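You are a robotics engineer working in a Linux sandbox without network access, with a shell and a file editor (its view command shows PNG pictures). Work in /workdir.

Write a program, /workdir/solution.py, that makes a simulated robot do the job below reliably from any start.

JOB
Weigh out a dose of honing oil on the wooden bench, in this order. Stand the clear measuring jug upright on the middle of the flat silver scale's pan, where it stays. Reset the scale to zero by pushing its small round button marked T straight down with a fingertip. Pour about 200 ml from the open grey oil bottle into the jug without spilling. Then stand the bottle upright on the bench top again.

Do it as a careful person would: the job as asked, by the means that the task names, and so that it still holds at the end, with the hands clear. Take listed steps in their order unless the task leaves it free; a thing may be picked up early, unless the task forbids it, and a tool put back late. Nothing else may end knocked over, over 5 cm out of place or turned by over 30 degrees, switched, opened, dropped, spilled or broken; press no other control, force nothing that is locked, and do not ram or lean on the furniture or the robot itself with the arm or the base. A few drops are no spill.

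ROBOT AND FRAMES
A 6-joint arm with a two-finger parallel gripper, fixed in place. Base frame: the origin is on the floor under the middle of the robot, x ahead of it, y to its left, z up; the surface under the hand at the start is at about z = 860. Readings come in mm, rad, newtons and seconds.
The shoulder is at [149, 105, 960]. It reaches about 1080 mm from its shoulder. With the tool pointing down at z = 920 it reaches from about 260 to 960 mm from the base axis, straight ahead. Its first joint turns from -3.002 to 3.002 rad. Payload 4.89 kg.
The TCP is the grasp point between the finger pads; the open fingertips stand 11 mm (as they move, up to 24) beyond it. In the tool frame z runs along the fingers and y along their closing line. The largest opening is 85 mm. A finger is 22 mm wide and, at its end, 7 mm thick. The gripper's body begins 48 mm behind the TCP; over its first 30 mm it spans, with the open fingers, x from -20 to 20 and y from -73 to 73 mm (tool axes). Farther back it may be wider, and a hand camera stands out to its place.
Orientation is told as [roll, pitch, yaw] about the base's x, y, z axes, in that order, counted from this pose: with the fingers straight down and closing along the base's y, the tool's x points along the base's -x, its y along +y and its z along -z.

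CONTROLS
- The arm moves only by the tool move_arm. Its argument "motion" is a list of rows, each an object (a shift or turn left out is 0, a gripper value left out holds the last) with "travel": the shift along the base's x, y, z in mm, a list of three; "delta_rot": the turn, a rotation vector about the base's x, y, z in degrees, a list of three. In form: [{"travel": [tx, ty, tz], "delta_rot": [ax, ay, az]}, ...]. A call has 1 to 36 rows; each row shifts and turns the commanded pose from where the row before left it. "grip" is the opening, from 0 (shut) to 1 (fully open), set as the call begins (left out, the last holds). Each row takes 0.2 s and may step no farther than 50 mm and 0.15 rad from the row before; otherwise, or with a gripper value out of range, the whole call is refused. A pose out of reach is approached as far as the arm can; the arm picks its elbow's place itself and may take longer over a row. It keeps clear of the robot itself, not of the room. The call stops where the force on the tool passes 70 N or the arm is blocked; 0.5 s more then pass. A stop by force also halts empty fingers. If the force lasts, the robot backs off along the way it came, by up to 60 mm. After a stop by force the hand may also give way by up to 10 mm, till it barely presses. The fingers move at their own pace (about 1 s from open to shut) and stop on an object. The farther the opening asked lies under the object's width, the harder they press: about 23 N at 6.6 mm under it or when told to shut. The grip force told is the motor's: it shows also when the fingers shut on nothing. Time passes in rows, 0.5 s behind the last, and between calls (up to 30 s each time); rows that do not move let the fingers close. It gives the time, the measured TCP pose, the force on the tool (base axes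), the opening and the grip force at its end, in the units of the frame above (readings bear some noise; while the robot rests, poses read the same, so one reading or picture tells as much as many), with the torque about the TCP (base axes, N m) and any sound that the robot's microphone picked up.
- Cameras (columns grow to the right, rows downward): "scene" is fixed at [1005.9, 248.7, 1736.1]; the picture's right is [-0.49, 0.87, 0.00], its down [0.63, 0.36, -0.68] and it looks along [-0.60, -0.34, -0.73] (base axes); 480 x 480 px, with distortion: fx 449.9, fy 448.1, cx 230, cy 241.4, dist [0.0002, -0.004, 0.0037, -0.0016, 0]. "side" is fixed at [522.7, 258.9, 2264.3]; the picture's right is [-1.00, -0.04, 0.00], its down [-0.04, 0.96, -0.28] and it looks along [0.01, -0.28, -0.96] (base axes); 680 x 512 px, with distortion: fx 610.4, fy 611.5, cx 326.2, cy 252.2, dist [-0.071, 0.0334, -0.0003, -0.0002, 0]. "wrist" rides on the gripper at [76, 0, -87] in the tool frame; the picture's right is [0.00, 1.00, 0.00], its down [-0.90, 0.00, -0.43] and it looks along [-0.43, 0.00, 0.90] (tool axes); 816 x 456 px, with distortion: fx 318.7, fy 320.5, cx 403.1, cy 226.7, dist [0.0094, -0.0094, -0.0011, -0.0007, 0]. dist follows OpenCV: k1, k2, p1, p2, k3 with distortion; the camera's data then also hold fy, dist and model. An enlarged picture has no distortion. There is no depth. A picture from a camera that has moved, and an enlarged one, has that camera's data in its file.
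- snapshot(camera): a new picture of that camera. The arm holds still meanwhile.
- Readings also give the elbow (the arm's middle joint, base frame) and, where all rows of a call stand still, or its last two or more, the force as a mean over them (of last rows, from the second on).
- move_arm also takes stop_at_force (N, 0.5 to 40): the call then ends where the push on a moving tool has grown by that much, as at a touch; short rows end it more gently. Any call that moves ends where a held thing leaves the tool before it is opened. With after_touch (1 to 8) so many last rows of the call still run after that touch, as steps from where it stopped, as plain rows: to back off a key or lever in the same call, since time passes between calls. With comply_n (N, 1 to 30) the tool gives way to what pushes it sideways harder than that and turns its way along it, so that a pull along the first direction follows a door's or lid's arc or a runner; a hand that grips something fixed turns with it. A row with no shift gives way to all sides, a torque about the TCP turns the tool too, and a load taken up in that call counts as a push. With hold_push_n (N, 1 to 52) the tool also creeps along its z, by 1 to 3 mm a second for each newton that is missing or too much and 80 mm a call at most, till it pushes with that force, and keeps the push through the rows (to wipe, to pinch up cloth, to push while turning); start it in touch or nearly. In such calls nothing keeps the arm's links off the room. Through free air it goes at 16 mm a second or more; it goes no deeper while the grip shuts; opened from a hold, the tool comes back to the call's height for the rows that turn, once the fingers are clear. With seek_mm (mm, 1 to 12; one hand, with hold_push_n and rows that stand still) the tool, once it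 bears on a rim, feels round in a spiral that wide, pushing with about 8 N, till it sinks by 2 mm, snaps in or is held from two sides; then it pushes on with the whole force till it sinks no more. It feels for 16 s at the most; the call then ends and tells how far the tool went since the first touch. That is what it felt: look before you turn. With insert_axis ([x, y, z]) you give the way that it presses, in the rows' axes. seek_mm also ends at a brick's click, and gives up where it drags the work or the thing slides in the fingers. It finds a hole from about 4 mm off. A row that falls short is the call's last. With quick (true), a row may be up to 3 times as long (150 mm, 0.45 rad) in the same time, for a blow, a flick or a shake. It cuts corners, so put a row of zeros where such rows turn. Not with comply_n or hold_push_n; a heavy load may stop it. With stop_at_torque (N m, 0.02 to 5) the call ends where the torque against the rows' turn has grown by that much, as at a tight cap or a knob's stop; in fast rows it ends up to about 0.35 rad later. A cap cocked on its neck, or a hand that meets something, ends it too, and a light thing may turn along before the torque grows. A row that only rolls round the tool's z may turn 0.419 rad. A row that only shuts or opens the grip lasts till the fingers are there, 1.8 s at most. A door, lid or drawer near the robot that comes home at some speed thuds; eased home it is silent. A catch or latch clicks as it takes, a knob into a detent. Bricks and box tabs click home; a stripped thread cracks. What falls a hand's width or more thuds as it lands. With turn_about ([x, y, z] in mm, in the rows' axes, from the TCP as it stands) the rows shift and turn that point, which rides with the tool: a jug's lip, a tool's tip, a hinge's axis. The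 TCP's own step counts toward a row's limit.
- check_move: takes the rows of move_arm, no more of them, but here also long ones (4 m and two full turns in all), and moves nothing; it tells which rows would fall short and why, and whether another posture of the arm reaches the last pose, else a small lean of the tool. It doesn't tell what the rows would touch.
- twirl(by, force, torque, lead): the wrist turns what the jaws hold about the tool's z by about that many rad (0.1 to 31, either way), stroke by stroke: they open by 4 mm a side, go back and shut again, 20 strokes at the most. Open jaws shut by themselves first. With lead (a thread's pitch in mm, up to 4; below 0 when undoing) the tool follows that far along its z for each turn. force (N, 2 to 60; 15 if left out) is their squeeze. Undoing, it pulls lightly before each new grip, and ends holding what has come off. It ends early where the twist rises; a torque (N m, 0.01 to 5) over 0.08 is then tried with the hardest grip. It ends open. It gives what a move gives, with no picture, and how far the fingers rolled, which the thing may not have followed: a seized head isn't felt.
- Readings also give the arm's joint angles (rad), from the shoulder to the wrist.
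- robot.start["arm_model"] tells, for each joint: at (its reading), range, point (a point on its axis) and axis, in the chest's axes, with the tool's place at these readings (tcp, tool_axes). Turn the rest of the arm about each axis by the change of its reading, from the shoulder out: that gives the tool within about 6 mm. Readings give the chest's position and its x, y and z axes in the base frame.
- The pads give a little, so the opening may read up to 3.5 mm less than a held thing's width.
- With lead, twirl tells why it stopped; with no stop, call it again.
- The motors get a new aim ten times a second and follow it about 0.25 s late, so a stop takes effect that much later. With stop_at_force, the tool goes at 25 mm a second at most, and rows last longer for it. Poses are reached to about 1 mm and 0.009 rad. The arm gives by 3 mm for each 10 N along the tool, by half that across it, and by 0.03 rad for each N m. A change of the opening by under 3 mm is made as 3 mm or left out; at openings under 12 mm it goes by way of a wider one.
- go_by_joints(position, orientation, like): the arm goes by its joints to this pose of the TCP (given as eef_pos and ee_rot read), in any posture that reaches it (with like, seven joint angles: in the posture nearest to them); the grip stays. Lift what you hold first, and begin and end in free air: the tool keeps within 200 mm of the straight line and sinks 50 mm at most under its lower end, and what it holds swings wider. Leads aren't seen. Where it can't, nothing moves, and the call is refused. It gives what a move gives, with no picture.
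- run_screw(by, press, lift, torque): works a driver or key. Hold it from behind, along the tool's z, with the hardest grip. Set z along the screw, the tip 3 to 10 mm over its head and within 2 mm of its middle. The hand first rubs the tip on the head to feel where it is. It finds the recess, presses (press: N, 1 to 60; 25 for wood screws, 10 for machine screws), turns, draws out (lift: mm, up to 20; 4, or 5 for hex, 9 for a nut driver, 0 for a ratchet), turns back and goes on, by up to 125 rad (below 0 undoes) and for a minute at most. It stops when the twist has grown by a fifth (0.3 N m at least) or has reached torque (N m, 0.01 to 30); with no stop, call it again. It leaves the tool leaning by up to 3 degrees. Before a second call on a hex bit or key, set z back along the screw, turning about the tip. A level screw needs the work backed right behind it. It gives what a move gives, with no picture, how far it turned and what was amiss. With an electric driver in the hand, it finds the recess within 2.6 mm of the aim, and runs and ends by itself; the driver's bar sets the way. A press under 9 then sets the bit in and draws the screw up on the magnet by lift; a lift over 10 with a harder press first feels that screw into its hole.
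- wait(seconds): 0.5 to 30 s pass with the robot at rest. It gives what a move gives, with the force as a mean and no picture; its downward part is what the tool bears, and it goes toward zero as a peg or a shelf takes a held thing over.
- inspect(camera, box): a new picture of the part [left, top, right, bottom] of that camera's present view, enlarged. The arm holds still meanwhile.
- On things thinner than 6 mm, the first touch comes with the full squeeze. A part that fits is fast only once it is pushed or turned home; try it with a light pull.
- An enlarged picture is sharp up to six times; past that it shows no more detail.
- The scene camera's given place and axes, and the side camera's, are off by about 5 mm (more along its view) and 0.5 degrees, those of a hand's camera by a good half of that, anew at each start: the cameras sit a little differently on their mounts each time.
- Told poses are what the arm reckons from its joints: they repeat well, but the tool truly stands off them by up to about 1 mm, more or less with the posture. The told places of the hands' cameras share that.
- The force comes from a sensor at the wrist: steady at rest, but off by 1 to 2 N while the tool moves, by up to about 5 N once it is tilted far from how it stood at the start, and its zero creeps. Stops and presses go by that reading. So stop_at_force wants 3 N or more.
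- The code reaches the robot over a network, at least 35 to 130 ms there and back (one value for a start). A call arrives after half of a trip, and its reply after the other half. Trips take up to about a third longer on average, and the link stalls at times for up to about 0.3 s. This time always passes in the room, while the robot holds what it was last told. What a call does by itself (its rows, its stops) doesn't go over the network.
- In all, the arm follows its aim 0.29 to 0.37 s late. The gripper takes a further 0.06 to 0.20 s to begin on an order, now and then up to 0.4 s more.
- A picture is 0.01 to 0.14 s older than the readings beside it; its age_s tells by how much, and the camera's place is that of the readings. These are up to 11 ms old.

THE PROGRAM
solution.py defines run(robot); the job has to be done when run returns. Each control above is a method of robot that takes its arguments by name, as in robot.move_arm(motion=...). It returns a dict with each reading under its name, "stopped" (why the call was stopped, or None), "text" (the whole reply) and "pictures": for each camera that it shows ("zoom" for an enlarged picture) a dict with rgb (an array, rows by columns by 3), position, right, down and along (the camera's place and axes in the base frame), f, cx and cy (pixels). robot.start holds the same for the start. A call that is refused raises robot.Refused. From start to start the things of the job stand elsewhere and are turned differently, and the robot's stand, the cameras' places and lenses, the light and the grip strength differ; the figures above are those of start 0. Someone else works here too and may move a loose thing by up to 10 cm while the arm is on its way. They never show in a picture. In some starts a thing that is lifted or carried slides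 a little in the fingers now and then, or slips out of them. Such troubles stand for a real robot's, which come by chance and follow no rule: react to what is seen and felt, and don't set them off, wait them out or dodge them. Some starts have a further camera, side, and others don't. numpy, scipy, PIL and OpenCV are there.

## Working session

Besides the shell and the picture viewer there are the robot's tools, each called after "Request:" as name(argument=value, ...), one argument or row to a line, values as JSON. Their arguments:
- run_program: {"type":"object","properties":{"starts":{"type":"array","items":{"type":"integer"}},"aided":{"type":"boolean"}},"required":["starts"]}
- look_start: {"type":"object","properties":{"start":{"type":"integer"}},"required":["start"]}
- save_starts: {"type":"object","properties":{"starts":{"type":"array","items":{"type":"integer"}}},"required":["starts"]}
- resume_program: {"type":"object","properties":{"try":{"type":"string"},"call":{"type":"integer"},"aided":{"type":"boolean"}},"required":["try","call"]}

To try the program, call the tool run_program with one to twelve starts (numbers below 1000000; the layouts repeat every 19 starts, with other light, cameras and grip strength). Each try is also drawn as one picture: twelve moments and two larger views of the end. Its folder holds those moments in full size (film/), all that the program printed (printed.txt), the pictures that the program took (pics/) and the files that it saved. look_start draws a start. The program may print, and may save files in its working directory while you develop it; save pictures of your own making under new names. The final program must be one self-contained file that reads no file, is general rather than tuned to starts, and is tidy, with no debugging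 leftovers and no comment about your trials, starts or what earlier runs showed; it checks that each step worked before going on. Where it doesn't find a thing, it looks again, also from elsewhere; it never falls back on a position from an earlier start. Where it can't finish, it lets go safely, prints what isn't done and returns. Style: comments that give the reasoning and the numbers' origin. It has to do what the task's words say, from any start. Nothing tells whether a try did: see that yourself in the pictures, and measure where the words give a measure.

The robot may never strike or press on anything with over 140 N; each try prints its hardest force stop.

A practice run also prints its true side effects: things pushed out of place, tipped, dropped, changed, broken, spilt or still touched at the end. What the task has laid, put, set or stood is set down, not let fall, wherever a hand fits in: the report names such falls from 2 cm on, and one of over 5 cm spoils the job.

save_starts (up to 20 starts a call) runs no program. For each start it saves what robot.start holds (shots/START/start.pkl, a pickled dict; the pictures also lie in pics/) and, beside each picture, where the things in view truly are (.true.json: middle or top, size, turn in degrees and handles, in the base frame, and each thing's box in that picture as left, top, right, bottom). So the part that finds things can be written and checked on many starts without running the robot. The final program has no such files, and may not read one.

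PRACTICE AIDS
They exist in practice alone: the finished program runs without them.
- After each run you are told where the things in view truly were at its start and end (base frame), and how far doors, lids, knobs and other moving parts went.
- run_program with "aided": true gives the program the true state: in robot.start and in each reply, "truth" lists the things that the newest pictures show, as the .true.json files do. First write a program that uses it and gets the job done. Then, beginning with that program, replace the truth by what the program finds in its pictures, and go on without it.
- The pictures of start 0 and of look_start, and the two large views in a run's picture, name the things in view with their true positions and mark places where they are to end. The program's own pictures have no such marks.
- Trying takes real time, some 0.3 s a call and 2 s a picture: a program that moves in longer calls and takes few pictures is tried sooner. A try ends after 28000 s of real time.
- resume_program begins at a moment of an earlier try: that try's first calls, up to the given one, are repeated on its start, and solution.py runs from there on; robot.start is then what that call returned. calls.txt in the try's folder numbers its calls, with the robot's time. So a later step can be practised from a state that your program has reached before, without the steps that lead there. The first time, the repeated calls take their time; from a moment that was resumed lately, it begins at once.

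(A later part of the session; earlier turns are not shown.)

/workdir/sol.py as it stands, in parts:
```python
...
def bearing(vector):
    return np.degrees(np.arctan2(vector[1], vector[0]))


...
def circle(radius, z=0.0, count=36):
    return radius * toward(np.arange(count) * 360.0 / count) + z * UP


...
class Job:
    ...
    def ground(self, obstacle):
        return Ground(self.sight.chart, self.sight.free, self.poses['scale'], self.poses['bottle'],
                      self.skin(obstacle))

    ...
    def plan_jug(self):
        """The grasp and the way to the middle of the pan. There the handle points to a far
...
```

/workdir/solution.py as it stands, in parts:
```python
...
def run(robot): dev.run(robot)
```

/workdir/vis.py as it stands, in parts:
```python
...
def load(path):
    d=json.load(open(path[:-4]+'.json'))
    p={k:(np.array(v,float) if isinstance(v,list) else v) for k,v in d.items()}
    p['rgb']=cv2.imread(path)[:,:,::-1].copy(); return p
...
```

```bash
cd /workdir; grep -vE "snapshot|inspect" runs/019_start12/log.txt | cut -c1-260 | sed -n 14,100p; echo;  grep -vE "snapshot|inspect|dose<|read_display|   fit " runs/019_start6/log.txt | cut -c1-230 | sed -n 10,200p | grep -E "look |stopped|thud|still|fit_held|pour_once|move<"
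```

```text
   fit jug [ 540.  -501.5  206. ] 0.45
   look jug [ 540.  -502.5  204. ] -> [ 540.  -501.5  206. ] err (array([-0.38, -0.51]), np.float64(0.0))
20 follow<travel<reach<move<place_jug 24 t 35.2 [514.4, -447.0, 1039.4] F [0.4, 0.4, -0.3] M [-0.06, 0.03, 0.0] gap 42.4 0.1     jug [-16.  54. 111.] tilt 0 foot 860.0
   still jug [-1.   1.5 -1. ] 0.27 True
22 follow<reach<move<place_jug 11 t 38.2 [515.7, -449.9, 985.6] F [0.1, 0.0, -0.4] M [0.01, 0.01, 0.01] gap 42.4 0.1     jug [-16.  54.  57.] tilt 0 foot 860.0
23 grip<move<place_jug 1 t 39.6 [515.7, -450.0, 985.4] F [0.02, 0.23, -0.1] M [-0.08, -0.05, 0.01] gap 5.1 19.7     jug [-15.  53.  56.] tilt 0 foot 860.0
24 follow<carry<move<place_jug 35 t 47.3 [739.9, -289.9, 1029.6] F [-1.9, -0.4, 4.4] M [0.17, 0.03, 0.07] gap 6.1 19.8     jug [21. 57. 77.] tilt 32 foot 847.0
25 follow<carry<set_down<move<place_jug 1 t 48.2 [739.2, -289.7, 1029.0] F [-2.2, -1.3, 8.2] M [0.29, 0.08, 0.11] gap 6.4 20.2     jug [21. 57. 75.] tilt 32 foot 847.0
26 follow<shift<set_down<move<place_jug 5 t 49.5 [740.4, -289.6, 1026.1] F [0.3, 0.8, 1.3] M [0.18, -0.15, 0.01] gap 6.4 20.6  stopped in row 3: the force on the tool changed by as much as was aske   jug [19. 60. 73.] tilt 32 foot 844.0
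27 grip<set_down<move<place_jug 1 t 51.0 [739.4, -289.5, 1025.1] F [-0.1, -0.1, -0.06] M [0.04, -0.04, 0.01] gap 42.9 0.1     jug [18. 60. 71.] tilt 32 foot 844.0
28 follow<set_down<move<place_jug 4 t 52.4 [737.3, -291.7, 1080.4] F [-0.1, -0.1, -0.6] M [0.01, -0.03, 0.0] gap 42.9 0.0    
29 follow<travel<look_at<locate<place_jug 7 t 54.5 [760.3, -240.5, 1190.3] F [-0.5, 0.2, -0.5] M [-0.02, -0.1, -0.01] gap 84.8 0.0    
   fit jug [ 770.45 -247.84  236.  ] 0.08
   look jug [ 770.45 -240.34  -30.02] -> None err 
32 follow<travel<survey<locate<place_jug 10 t 57.4 [479.9, -420.2, 1300.0] F [0.0, 0.3, -0.1] M [-0.03, 0.0, -0.01] gap 84.8 0.1    
34 follow<travel<survey<locate<place_jug 9 t 60.0 [480.1, -129.2, 1299.7] F [-0.1, 0.1, -0.2] M [-0.01, -0.04, -0.01] gap 84.8 0.1    
36 follow<travel<survey<locate<place_jug 9 t 62.6 [480.1, 160.2, 1299.6] F [0.0, -0.2, -0.3] M [0.02, -0.02, 0.0] gap 84.8 0.0    
38 follow<travel<look_at<locate<place_jug 8 t 65.3 [570.2, -54.4, 1186.9] F [0.6, 0.3, 0.1] M [-0.05, 0.08, 0.01] gap 84.8 0.1    
   fit jug [522. -55. 162.] 0.04
   look jug [529.5 -53.5 271. ] -> None err 
41 follow<travel<survey<locate<place_jug 10 t 68.3 [579.7, 281.0, 1258.9] F [0.1, -0.1, -0.3] M [0.01, 0.0, 0.0] gap 84.8 0.1    
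43 follow<travel<survey<locate<place_jug 8 t 70.8 [580.4, 19.4, 1260.3] F [0.1, 0.5, -0.1] M [-0.07, 0.01, 0.01] gap 84.8 0.1    
45 follow<travel<survey<locate<place_jug 9 t 73.3 [579.7, -259.6, 1260.8] F [0.3, 0.4, -0.3] M [-0.06, 0.03, 0.0] gap 84.8 0.1    

   look jug [ 457.  -374.5  347. ] -> [ 458.5 -371.   347. ] err (array([ 1.09, -0.6 ]), np.float64(0.0))
20 follow<travel<reach<move<place_jug 7 t 31.3 [445.1, -428.6, 1039.0] F [-0.3, 0.2, -0.1] M [-0.03, -0.04, 0.01] gap 42.7 0.1     jug [-16.  54. 110.] tilt 0 foot 860.0
   still jug [  -1.5   -2.  -314. ] 0.23 True
22 follow<reach<move<place_jug 11 t 34.5 [445.9, -426.7, 985.7] F [-0.2, 0.8, 0.6] M [-0.11, -0.02, 0.0] gap 42.7 0.0     jug [-14.  54.  57.] tilt 0 foot 860.0
23 grip<move<place_jug 1 t 36.2 [445.9, -426.5, 985.8] F [-0.47, 0.97, 0.1] M [-0.04, -0.08, 0.03] gap 5.3 26.9     jug [-14.  53.  56.] tilt 0 foot 860.0
24 follow<carry<move<place_jug 25 t 42.0 [669.4, -172.2, 1053.4] F [-0.7, 0.1, -2.2] M [-0.05, -0.04, 0.0] gap 5.3 27.0     jug [-14.  52.  60.] tilt 1 foot 922.0
25 follow<carry<set_down<move<place_jug 1 t 43.0 [669.0, -171.2, 1053.9] F [-0.4, 0.2, -2.0] M [-0.05, 0.02, -0.02] gap 5.3 26.9     jug [-14.  52.  60.] tilt 1 foot 923.0
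26 follow<shift<set_down<move<place_jug 11 t 46.0 [669.2, -171.5, 1009.5] F [-0.4, 0.1, -1.3] M [-0.05, 0.04, 0.0] gap 5.3 27.0     jug [-14.  52.  60.] tilt 1 foot 879.0
27 follow<shift<set_down<move<place_jug 16 t 47.4 [668.6, -171.6, 1006.9] F [0.4, 0.5, -1.4] M [-0.1, 0.11, -0.01] gap 5.3 26.6  stopped in row 4: the force on the tool changed by as much as was aske   jug [-15.  52.  59.] tilt 0 
28 grip<set_down<move<place_jug 1 t 48.9 [668.6, -171.6, 1007.0] F [0.18, 0.37, -0.3] M [-0.06, 0.02, -0.01] gap 42.7 0.0     jug [-15.  52.  60.] tilt 0 foot 878.0
29 follow<set_down<move<place_jug 4 t 50.4 [665.2, -173.3, 1061.3] F [-0.3, 0.8, -1.0] M [-0.1, -0.03, -0.02] gap 42.7 0.0     jug [-15.  52. 115.] tilt 0 foot 878.0
   look jug [ 718.   -142.77  -59.36] -> [ 717.   -143.77  298.  ] err (array([ 0.75, -1.77]), np.float64(-1.0))
   look scale [ 717.43 -143.06    0.4 ] -> [ 717.43 -143.36    0.4 ] err (array([-0.57, -0.36]), np.float64(0.4))
   look scale [ 717.43 -143.36    0.4 ] -> [ 717.13 -143.36    0.4 ] err (array([-0.87, -0.36]), np.float64(0.4))
   look bottle [ 490.6 -127.4  138. ] -> [ 490.3 -127.1  137.6] err (array([-0.7, -0.1]), np.float64(0.6))
48 follow<travel<reach<move<pour_oil 8 t 75.8 [490.2, -127.6, 1140.9] F [-0.1, 0.9, 0.5] M [-0.11, -0.02, 0.01] gap 84.7 0.1    
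   still bottle [0. 0. 0.] 0.41 True
50 follow<reach<move<pour_oil 13 t 79.2 [490.5, -127.9, 1076.0] F [0.2, 0.3, 0.2] M [-0.04, 0.03, 0.01] gap 84.7 0.0     tle [  0.   1. 105.] tilt 0 foot 860.0
51 grip<move<pour_oil 1 t 80.9 [490.7, -127.7, 1076.2] F [0.47, 0.72, 0.48] M [-0.09, 0.06, 0.0] gap 37.9 28.7     tle [  0.   1. 104.] tilt 0 foot 860.0
52 follow<carry<move<pour_oil 26 t 86.8 [490.3, -127.3, 1093.3] F [-0.4, 0.4, -9.4] M [-0.05, -0.05, 0.01] gap 34.1 28.3     tle [  1.   0. 112.] tilt 0 foot 869.0
53 follow<carry<set_down<move<pour_oil 1 t 87.7 [490.3, -126.5, 1094.5] F [-0.3, 0.2, -9.0] M [-0.03, -0.04, 0.01] gap 34.1 28.3     tle [  1.   0. 113.] tilt 0 foot 870.0
54 follow<shift<set_down<move<pour_oil 3 t 89.0 [490.5, -126.4, 1083.9] F [-0.2, 0.9, -6.7] M [-0.11, -0.07, 0.01] gap 34.1 28.0     tle [  1.  -0. 112.] tilt 0 foot 860.0
55 follow<shift<set_down<move<pour_oil 16 t 90.3 [489.9, -125.9, 1083.8] F [-0.2, 1.0, -8.4] M [-0.17, -0.05, 0.01] gap 34.1 28.7  stopped in row 3: the force on the tool changed by as much as was aske   tle [ -0.  -0. 112.] tilt 
56 grip<set_down<move<pour_oil 1 t 92.0 [490.3, -126.0, 1083.8] F [-0.41, 0.45, -1.47] M [-0.02, -0.09, 0.01] gap 84.7 0.1     tle [  1.  -1. 113.] tilt 0 foot 860.0
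57 follow<set_down<move<pour_oil 5 t 93.7 [490.2, -126.7, 1148.9] F [-0.3, 0.7, -0.3] M [-0.09, -0.03, -0.01] gap 85.2 0.1    
   look bottle [ 490.29 -126.08   64.78] -> [ 489.59 -126.08   64.2 ] err (array([-0.41, -1.08]), np.float64(0.2))
61 follow<travel<reach<pour_once<pour_oil 18 t 102.4 [445.9, -216.8, 1150.2] F [-4.3, -3.0, -0.5] M [0.16, -0.21, -0.37] gap 85.2 0.1    
   still bottle [0. 3. 0.] 0.48 True
63 follow<travel<reach<pour_once<pour_oil 5 t 104.2 [445.7, -215.4, 1024.1] F [-5.1, -3.1, -1.1] M [0.21, -0.29, -0.47] gap 84.7 0.2     tle [-15.   1. 113.] tilt 0 foot 860.0
   still bottle [-3. -3.  0.] 0.41 True
65 follow<reach<pour_once<pour_oil 1 t 105.2 [445.9, -216.1, 989.7] F [-4.6, -3.4, 0.1] M [0.11, -0.2, -0.4] gap 84.7 0.0     tle [ 17.   0. 101.] tilt 0 foot 860.0
66 follow<reach<pour_once<pour_oil 18 t 109.5 [482.5, -142.4, 958.4] F [-4.5, -3.2, -0.7] M [0.2, -0.23, -0.39] gap 84.7 0.1     tle [18. -1. 13.] tilt 0 foot 860.0
67 grip<pour_once<pour_oil 1 t 111.9 [481.7, -141.9, 958.6] F [-5.74, -2.92, -0.76] M [0.21, -0.28, -0.4] gap 57.1 28.5     tle [19.  0. 13.] tilt 0 foot 860.0
      fit_held [-1.5  0.  -3. ]
69 follow<carry<pour_once<pour_oil 26 t 118.0 [505.7, -108.9, 983.7] F [-4.9, -3.4, -10.3] M [0.1, -0.2, -0.33] gap 57.1 28.5     tle [19.  1. 13.] tilt 1 foot 885.0
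      fit_held [-0.5  0.   0. ]
71 follow<carry<pour_once<pour_oil 22 t 123.3 [584.1, -122.5, 1075.4] F [-3.8, -1.7, -10.1] M [0.09, -0.44, -0.27] gap 57.1 28.9     tle [18.  1. 16.] tilt 52 foot 951.0
      fit_held [-0.5 12.  -3. ]
      fit_held [ 0.5 10.  -5. ]
      fit_held [ 0.5 10.  -5. ]
      fit_held [ 0.5 10.  -6. ]
      fit_held [-0.5 16.  -1. ]
85 follow<carry<set_down<pour_once<pour_oil 36 t 135.7 [493.1, -124.3, 983.3] F [-4.8, -2.5, -10.1] M [-0.02, -0.13, -0.42] gap 57.1 27.6     tle [14.  1. 20.] tilt 7 foot 872.0
86 follow<carry<set_down<pour_once<pour_oil 13 t 139.0 [480.0, -144.5, 983.3] F [-4.5, -2.4, -10.3] M [-0.02, -0.14, -0.44] gap 57.1 28.1     tle [14.  1. 20.] tilt 7 foot 872.0
87 follow<shift<set_down<pour_once<pour_oil 5 t 140.9 [480.2, -143.7, 969.2] F [-4.6, -3.2, -9.8] M [-0.03, -0.12, -0.39] gap 57.1 27.8  stopped in row 5: the force on the tool changed by as much as was aske   tle [14.  1. 20.] ti
88 grip<set_down<pour_once<pour_oil 1 t 142.2 [480.2, -143.6, 969.3] F [-4.92, -2.98, -2.25] M [0.22, -0.29, -0.49] gap 85.2 0.0     tle [13.  0. 31.] tilt 0 foot 860.0
89 follow<set_down<pour_once<pour_oil 6 t 144.2 [444.7, -216.1, 998.0] F [-4.6, -2.5, -1.8] M [0.29, -0.31, -0.45] gap 85.2 0.0     tle [ 13.   0. 116.] tilt 0 foot 860.0
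   look bottle [ 489.03 -125.5    63.91] -> [ 494.63 -115.1    61.2 ] err (array([-0.37, -1.1 ]), np.float64(0.2))
   look scale [ 717.13 -143.36    0.4 ] -> [ 717.13 -143.26    0.4 ] err (array([-0.87, -0.26]), np.float64(0.4))
   look jug [ 717.   -143.77  298.  ] -> [ 717.   -143.27  299.  ] err (array([ 0.75, -1.27]), np.float64(0.0))
   look scale [ 717.13 -143.26    0.4 ] -> [ 717.13 -143.16    0.4 ] err (array([-0.87, -0.16]), np.float64(0.4))
   look bottle [ 494.63 -115.1    61.2 ] -> [ 494.63 -114.7    61.2 ] err (array([-0.37, -0.7 ]), np.float64(0.2))
106 follow<travel<reach<pour_once<pour_oil 18 t 161.4 [447.4, -202.0, 1150.0] F [-4.6, -2.7, -0.9] M [0.21, -0.26, -0.4] gap 85.2 0.2    
   still bottle [0. 2. 0.] 0.48 True
108 follow<travel<reach<pour_once<pour_oil 5 t 163.2 [446.5, -201.8, 1024.1] F [-4.6, -3.8, -1.7] M [0.32, -0.28, -0.33] gap 85.2 0.1     tle [-17.   0. 112.] tilt 0 foot 860.0
   still bottle [-2. -3.  0.] 0.4 True
110 follow<reach<pour_once<pour_oil 1 t 164.2 [446.8, -202.1, 989.1] F [-4.4, -3.3, -1.3] M [0.26, -0.28, -0.34] gap 85.2 0.0     tle [ 17.   0. 101.] tilt 0 foot 860.0
111 follow<reach<pour_once<pour_oil 18 t 168.5 [485.8, -130.9, 958.7] F [-4.7, -3.4, -1.5] M [0.28, -0.32, -0.37] gap 85.2 0.1     tle [18. -0. 14.] tilt 0 foot 860.0
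112 grip<pour_once<pour_oil 1 t 170.7 [485.5, -130.7, 958.7] F [-5.01, -3.16, 0.3] M [0.17, -0.38, -0.35] gap 57.1 29.1     tle [19.  0. 13.] tilt 0 foot 860.0
      fit_held [-1.5  0.  -3. ]
114 follow<carry<pour_once<pour_oil 26 t 176.8 [503.9, -109.3, 984.0] F [-7.4, -5.5, 1.8] M [0.38, -0.47, -0.28] gap 57.6 29.5     tle [-5.  1. 21.] tilt 0 foot 860.0
      fit_held [ 0. 16. 18.]
116 follow<carry<set_down<pour_once<pour_oil 24 t 182.5 [487.4, -128.7, 984.2] F [-2.7, 1.2, 4.9] M [0.25, -0.31, -0.4] gap 57.6 29.4     tle [-6.  0. 20.] tilt 0 foot 860.0
117 follow<shift<set_down<pour_once<pour_oil 5 t 183.6 [487.3, -128.7, 984.0] F [-2.7, 0.1, 0.6] M [0.37, -0.43, -0.46] gap 57.6 28.7  stopped in row 3: the force on the tool changed by as much as was aske   tle [-6.  0. 20.] tilt
118 grip<set_down<pour_once<pour_oil 1 t 184.9 [486.5, -129.7, 984.2] F [-3.99, -2.33, -0.98] M [0.22, -0.25, -0.37] gap 85.2 0.1     tle [-6.  1. 22.] tilt 0 foot 860.0
119 follow<set_down<pour_once<pour_oil 6 t 186.8 [447.8, -199.5, 1013.2] F [-4.6, -2.9, -1.5] M [0.29, -0.28, -0.39] gap 85.2 0.1     tle [ -5.   1. 107.] tilt 0 foot 860.0
   look bottle [ 497.11 -110.67   60.98] -> [ 495.81 -113.97   62.  ] err (array([-0.19,  0.03]), np.float64(0.0))
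   look scale [ 717.13 -143.16    0.4 ] -> [ 717.13 -143.46    0.4 ] err (array([-0.87, -0.46]), np.float64(0.4))
   look jug [ 717.   -143.27  299.  ] -> [ 717.   -143.27  299.  ] err (array([ 0.75, -1.27]), np.float64(0.0))
   look scale [ 717.13 -143.46    0.4 ] -> [ 717.43 -143.06    0.4 ] err (array([-0.57, -0.06]), np.float64(0.4))
   look bottle [ 495.81 -113.97   62.  ] -> [ 495.81 -114.27   62.  ] err (array([-0.19, -0.27]), np.float64(0.0))
136 follow<travel<reach<pour_once<pour_oil 18 t 203.8 [448.5, -202.6, 1150.2] F [-3.9, -3.0, -0.9] M [0.2, -0.22, -0.33] gap 85.2 0.1    
   still bottle [0. 2. 0.] 0.47 True
138 follow<travel<reach<pour_once<pour_oil 5 t 205.6 [448.4, -202.3, 1023.9] F [-4.2, -3.5, -1.1] M [0.24, -0.25, -0.33] gap 85.2 0.1     tle [-16.   0. 112.] tilt 0 foot 860.0
   still bottle [-2. -3.  0.] 0.39 True
140 follow<reach<pour_once<pour_oil 1 t 206.6 [449.3, -202.6, 989.2] F [-4.5, -3.3, -0.8] M [0.18, -0.25, -0.37] gap 85.2 0.0     tle [ 18.  -0. 100.] tilt 0 foot 860.0
141 follow<reach<pour_once<pour_oil 18 t 210.9 [487.3, -128.6, 958.5] F [-4.2, -3.2, -1.0] M [0.22, -0.25, -0.35] gap 85.2 0.0     tle [18.  1. 12.] tilt 0 foot 860.0
142 grip<pour_once<pour_oil 1 t 213.1 [487.3, -128.7, 958.6] F [-2.67, -3.15, -0.97] M [0.26, -0.31, -0.37] gap 57.1 28.4     tle [18.  1. 11.] tilt 0 foot 860.0
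      fit_held [-1.5  2.  -4. ]
144 follow<carry<pour_once<pour_oil 26 t 219.4 [505.6, -108.1, 983.9] F [-4.9, -3.6, -10.7] M [0.16, -0.24, -0.32] gap 57.1 28.9     tle [18.  0. 12.] tilt 1 foot 885.0
      fit_held [0. 0. 0.]
146 follow<carry<pour_once<pour_oil 22 t 224.6 [584.1, -122.9, 1075.5] F [-3.1, -1.5, -10.2] M [0.09, -0.38, -0.24] gap 57.1 28.7     tle [15.  0. 14.] tilt 54 foot 954.0
      fit_held [-0.5  2.   3. ]
      fit_held [-0.5  2.   3. ]
      fit_held [-0.5  2.   3. ]
      fit_held [-0.5  2.   3. ]
      fit_held [-0.5  2.   3. ]
      fit_held [-0.5  2.   3. ]
      fit_held [-0.5 12.   0. ]
      fit_held [-0.5 16.   1. ]
169 follow<carry<set_down<pour_once<pour_oil 36 t 240.3 [497.6, -116.4, 983.9] F [-4.6, -2.7, -10.2] M [0.04, -0.17, -0.37] gap 57.1 28.9     tle [14.  1. 15.] tilt 5 foot 876.0
170 follow<carry<set_down<pour_once<pour_oil 15 t 244.0 [485.7, -131.3, 984.2] F [-4.0, -2.4, -10.2] M [0.04, -0.14, -0.37] gap 57.1 28.9     tle [14.  0. 15.] tilt 4 foot 876.0
171 follow<shift<set_down<pour_once<pour_oil 5 t 245.7 [486.1, -130.5, 966.8] F [-3.9, -2.9, -9.9] M [0.02, -0.12, -0.32] gap 57.1 28.4     tle [14. -0. 15.] tilt 4 foot 859.0
172 follow<shift<set_down<pour_once<pour_oil 16 t 246.8 [485.9, -131.3, 966.1] F [-4.7, -2.8, -10.7] M [0.11, -0.21, -0.42] gap 57.1 29.3  stopped in row 3: the force on the tool changed by as much as was aske   tle [14.  0. 15.] 
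173 grip<set_down<pour_once<pour_oil 1 t 248.3 [485.9, -131.3, 966.2] F [-4.66, -2.99, -3.5] M [0.27, -0.3, -0.4] gap 85.2 0.0     tle [13.  2. 21.] tilt 0 foot 860.0
174 follow<set_down<pour_once<pour_oil 6 t 250.2 [447.7, -201.3, 996.2] F [-4.3, -2.4, -1.4] M [0.24, -0.27, -0.39] gap 85.2 0.0     tle [ 12.   2. 106.] tilt 0 foot 860.0
   look bottle [ 495.   -113.91   61.66] -> [ 498.6  -111.51   60.8 ] err (array([-0.4 , -0.51]), np.float64(-0.2))
   look scale [ 717.43 -143.06    0.4 ] -> [ 717.13 -143.36    0.4 ] err (array([-0.87, -0.36]), np.float64(0.4))
   look jug [ 717.   -143.27  299.  ] -> [ 717.5  -143.77  298.  ] err (array([ 1.25, -1.77]), np.float64(-1.0))
   look scale [ 717.13 -143.36    0.4 ] -> [ 717.13 -142.96    0.4 ] err (array([-0.87,  0.04]), np.float64(0.4))
   look bottle [ 498.6  -111.51   60.8 ] -> [ 498.3  -111.51   60.8 ] err (array([-0.7 , -0.51]), np.float64(-0.2))
191 follow<travel<reach<pour_once<pour_oil 19 t 267.6 [450.1, -199.0, 1149.3] F [-4.5, -2.9, -1.0] M [0.21, -0.25, -0.38] gap 85.2 0.1    
   still bottle [0. 2. 0.] 0.48 True
193 follow<travel<reach<pour_once<pour_oil 5 t 269.6 [449.3, -198.4, 1023.9] F [-4.6, -3.5, -1.2] M [0.25, -0.28, -0.36] gap 85.2 0.1     tle [-16.   1. 113.] tilt 0 foot 860.0
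   still bottle [-2. -3.  0.] 0.37 True
195 follow<reach<pour_once<pour_oil 1 t 270.6 [449.3, -198.3, 989.3] F [-4.4, -3.3, -1.0] M [0.23, -0.25, -0.34] gap 85.2 0.2     tle [ 17.   1. 101.] tilt 0 foot 860.0
196 follow<reach<pour_once<pour_oil 18 t 274.9 [490.8, -126.4, 959.0] F [-4.5, -3.6, -1.1] M [0.26, -0.28, -0.33] gap 85.2 0.1     tle [17. -0. 12.] tilt 0 foot 860.0
197 grip<pour_once<pour_oil 1 t 277.1 [490.0, -126.0, 959.1] F [-5.61, -2.9, 1.59] M [0.18, -0.34, -0.42] gap 57.1 29.2     tle [18.  1. 12.] tilt 0 foot 860.0
      fit_held [-1.5  2.  -3. ]
199 follow<carry<pour_once<pour_oil 26 t 283.2 [505.8, -107.8, 983.6] F [-4.5, -3.8, -10.5] M [0.17, -0.22, -0.24] gap 57.1 28.7     tle [18.  1. 12.] tilt 0 foot 884.0
      fit_held [0. 0. 0.]
201 follow<carry<pour_once<pour_oil 22 t 288.5 [585.4, -123.4, 1075.5] F [-3.1, -1.6, -10.7] M [0.11, -0.4, -0.24] gap 57.1 28.8     tle [15.  0. 13.] tilt 54 foot 954.0
      fit_held [-0.5  2.   3. ]
      fit_held [-0.5  2.   2. ]
      fit_held [-0.5  2.   3. ]
      fit_held [-0.5  2.   3. ]
      fit_held [-0.5  2.   3. ]
      fit_held [-0.5  2.   3. ]
      fit_held [-0.5  2.   3. ]
      fit_held [-0.5  2.   3. ]
      fit_held [-0.5  2.   2. ]
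      fit_held [-0.5  2.   2. ]
      fit_held [-0.5  2.   3. ]
      fit_held [-0.5  2.   3. ]
      fit_held [-0.5  2.   3. ]
      fit_held [-0.5  2.   3. ]
      fit_held [-0.5  2.   3. ]
      fit_held [-0.5  2.   3. ]
      fit_held [-0.5  2.   3. ]
      fit_held [-0.5  2.   3. ]
      fit_held [-0.5  2.   3. ]
      fit_held [-0.5  2.   3. ]
      fit_held [-0.5  2.   3. ]
      fit_held [-0.5  2.   3. ]
      fit_held [-0.5  2.   3. ]
270 follow<carry<set_down<pour_once<pour_oil 36 t 320.6 [501.4, -112.4, 982.5] F [-4.4, -3.4, -8.2] M [0.1, -0.17, -0.26] gap 57.1 29.0     tle [14.  1. 14.] tilt 1 foot 879.0
271 follow<carry<set_down<pour_once<pour_oil 19 t 325.1 [487.4, -129.6, 982.7] F [-4.9, -3.5, -8.9] M [0.18, -0.24, -0.37] gap 57.1 29.0     tle [15.  0. 14.] tilt 1 foot 879.0
272 follow<shift<set_down<pour_once<pour_oil 4 t 326.6 [488.2, -130.0, 966.6] F [-4.8, -3.4, -7.8] M [0.02, -0.16, -0.37] gap 57.1 28.4     tle [15.  1. 13.] tilt 1 foot 863.0
273 follow<shift<set_down<pour_once<pour_oil 16 t 328.2 [488.2, -129.1, 962.8] F [-4.7, -3.4, -8.3] M [0.1, -0.2, -0.36] gap 57.1 28.7  stopped in row 5: the force on the tool changed by as much as was aske   tle [15.  0. 13.] til
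274 grip<set_down<pour_once<pour_oil 1 t 329.5 [487.8, -130.0, 963.7] F [-4.51, -3.49, -2.35] M [0.28, -0.27, -0.3] gap 85.2 0.1     tle [13.  1. 15.] tilt 0 foot 860.0
275 follow<set_down<pour_once<pour_oil 6 t 331.4 [448.7, -199.5, 991.4] F [-4.3, -3.1, -1.6] M [0.29, -0.27, -0.34] gap 85.2 0.0     tle [ 14.   1. 100.] tilt 0 foot 860.0
   look bottle [ 498.55 -111.14   61.15] -> [ 497.45 -115.14   60.8 ] err (array([-0.55, -1.14]), np.float64(-0.2))
   look scale [ 717.13 -142.96    0.4 ] -> [ 717.43 -143.26    0.4 ] err (array([-0.57, -0.26]), np.float64(0.4))
```

View /workdir/runs/019_start12/film.png

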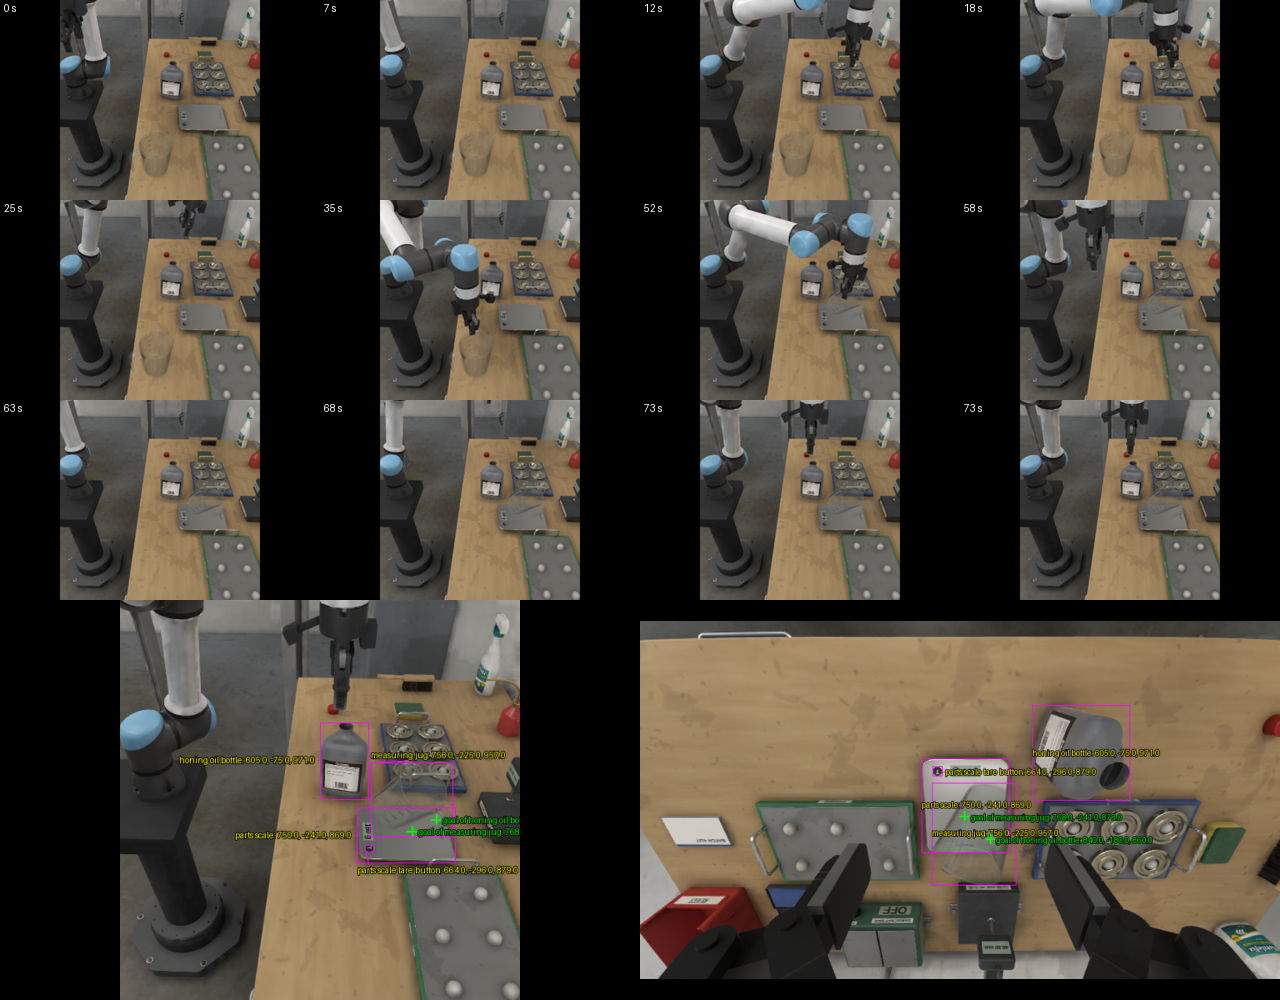

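```bash
cd /workdir; cat > replay.py <<'E'
"""replays a logged run's replies into the present program, as far as the calls agree"""
import pickle,numpy as np,sol
class Stop(Exception): pass
class Fake:
    Refused=Stop
    def __init__(s,run,upto=999):
        k=run.split('start')[1]; s.start=pickle.load(open(f'shots/{int(k)%19}/start.pkl','rb'))
        s.R=[r[1] for r in pickle.load(open(f'runs/{run}/reads.pkl','rb'))]; s.P=[p[1] for p in pickle.load(open(f'runs/{run}/pics.pkl','rb'))]; s.n=0; s.upto=upto
    def tick(s):
        s.n+=1
        if s.n>s.upto: raise Stop
    def move_arm(s,**k): s.tick(); return s.R.pop(0)
    def snapshot(s,**k): s.tick(); return {'pictures':{'wrist':s.P.pop(0)}}
    def inspect(s,**k): s.tick(); return {'pictures':{'zoom':s.P.pop(0)}}
def job_at(run,upto):
    j=sol.Job(Fake(run,upto))
    try: j.run()
    except Stop: pass
    return j
E
cat > t26.py <<'E'
from replay import *; from sol import *
np.set_printoptions(precision=1,suppress=True,linewidth=200)
j=job_at('019_start12',19); print(j.poses)
grasp,way=j.plan_jug(); g=j.ground('bottle'); ch=j.sight.chart
im=np.zeros(ch.points.shape[:2]+(3,),np.uint8); im[j.sight.free]=(60,120,160); im[g.layers[1][0]==0]=(0,0,200); im[g.layers[0][0]==0]=(200,200,200)
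im=cv2.resize(im,None,fx=2,fy=2,interpolation=0)
for k,t in enumerate(way):
    b=t@np.linalg.inv(grasp); print(b[:3,3],round(bearing(b[:,0])))
    if k%3==0:
        for p in JUG_PRINT@b[:3,:3].T+b[:3,3]: cv2.circle(im,tuple(np.int32(p[:2]-ch.corner)),1,(0,255,0),-1)
cv2.imwrite('v/a.png',im[100:900,:])
E
python t26.py; ls runs/019_start12/film; for k in 5 7 8 9 10 11; do echo == $k; grep -E "left the tool|thud|False|None err" runs/019_start$k/log.txt | cut -c1-220; grep fit_held runs/019_start$k/log.txt | sort | uniq -c | sort -k1nr | head -5; grep -E "grip<set_down" -B1 runs/019_start$k/log.txt | grep -oE "(jug|tle) \[.*"; done
```

```text
{'scale': array([ 768. , -240.6,   -0. ]), 'bottle': array([605. , -75. , 169.6]), 'jug': array([ 540. , -501.5,  206. ])}
[ 540.  -501.5  860. ] -154
[ 540.  -501.5  884. ] -154
[ 541.3 -483.5  884. ] -141
[ 542.7 -465.5  884. ] -128
[ 544.  -447.5  884. ] -115
[ 545.4 -429.5  884. ] -102
[ 546.7 -411.5  884. ] -89
[ 548.  -393.5  884. ] -76
[ 549.4 -375.5  884. ] -64
[ 550.7 -357.5  884. ] -51
[ 552.1 -339.5  884. ] -38
[ 553.4 -321.5  884. ] -30
[ 554.7 -303.5  884. ] -30
[ 556.1 -285.5  893.7] -30
[ 573.7 -281.8  902. ] -30
[ 591.4 -278.   902. ] -30
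[ 609.  -274.3  902. ] -30
[ 626.7 -270.5  902. ] -30
[ 644.4 -266.8  902. ] -30
[ 662. -263.  902.] -30
[ 679.7 -259.3  902. ] -30
[ 697.3 -255.6  902. ] -30
[ 715.  -251.8  902. ] -30
[ 732.6 -248.1  902. ] -30
[ 750.3 -244.3  902. ] -30
[ 768.  -240.6  902. ] -30
[ 768.  -240.6  878. ] -30
00_0s.png
01_7s.png
02_12s.png
03_18s.png
04_25s.png
05_35s.png
06_52s.png
07_58s.png
08_63s.png
09_68s.png
10_73s.png
11_73s.png
== 5
     10       fit_held [-0.5  0.   0. ]
      7       fit_held [0. 0. 0.]
      4       fit_held [-0.5  2.   0. ]
      2       fit_held [0. 2. 0.]
      1       fit_held [-1.5 -2.  -4. ]
jug [-14.  52.  56.] tilt 1 foot 877.0
jug [-14.  52.  57.] tilt 0 foot 878.0
tle [19. -0. 11.] tilt 0 foot 860.0
tle [18. -0. 12.] tilt 0 foot 860.0
== 7
     18       fit_held [0. 0. 0.]
      4       fit_held [ 0. -2.  0.]
      2       fit_held [0. 2. 0.]
      1       fit_held [-0.5 -2.   1. ]
jug [-15.  53.  58.] tilt 0 foot 878.0
jug [-14.  53.  58.] tilt 0 foot 878.0
tle [16. -1. 13.] tilt 0 foot 860.0
tle [15.  0. 13.] tilt 0 foot 860.0
== 8
   still jug [ 0.5  8.  -8. ] 0.05 False
     11       fit_held [0. 2. 0.]
      8       fit_held [ 0.  2. -1.]
      3       fit_held [0. 0. 0.]
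      2       fit_held [-0.5  2.   0. ]
      1       fit_held [ 2.  0. -7.]
jug [-15.  52.  57.] tilt 0 foot 878.0
jug [-15.  53.  56.] tilt 0 foot 878.0
tle [ -1.  -0. 112.] tilt 0 foot 860.0
tle [ -1.  -1. 113.] tilt 0 foot 860.0
tle [19. -0. 13.] tilt 0 foot 862.0
tle [17. -0. 14.] tilt 0 foot 860.0
== 9
      7       fit_held [-0.5  0.   0. ]
      6       fit_held [0. 0. 0.]
      5       fit_held [0. 2. 0.]
      3       fit_held [ 0.  2. -1.]
      2       fit_held [-0.5  2.   0. ]
jug [-14.  53.  56.] tilt 0 foot 878.0
jug [-15.  53.  56.] tilt 0 foot 878.0
tle [ -1.  -0. 111.] tilt 0 foot 860.0
tle [ -0.  -1. 112.] tilt 0 foot 860.0
tle [18. -1. 14.] tilt 0 foot 860.0
tle [17. -0. 14.] tilt 0 foot 860.0
== 10
      8       fit_held [-0.5  0.   1. ]
      8       fit_held [0. 2. 1.]
      6       fit_held [0. 0. 1.]
      2       fit_held [0. 0. 0.]
      1       fit_held [-2. -2. -2.]
jug [-14.  54.  57.] tilt 1 foot 878.0
jug [-14.  54.  58.] tilt 0 foot 878.0
tle [  1.   1. 111.] tilt 0 foot 860.0
tle [ -0.  -0. 112.] tilt 0 foot 860.0
tle [17.  0. 13.] tilt 0 foot 860.0
tle [16. -1. 13.] tilt 0 foot 860.0
== 11
     10       fit_held [-0.5  0.   0. ]
      7       fit_held [ 0. -2.  0.]
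      4       fit_held [0. 0. 0.]
      1       fit_held [ 0.  0. -1.]
      1       fit_held [-0.5 -2.   1. ]
jug [-14.  52.  57.] tilt 1 foot 877.0
jug [-14.  52.  58.] tilt 0 foot 878.0
tle [  1.   1. 111.] tilt 1 foot 860.0
tle [  1.   2. 113.] tilt 0 foot 860.0
tle [18.  0. 11.] tilt 0 foot 860.0
tle [17.  0. 13.] tilt 0 foot 860.0
```

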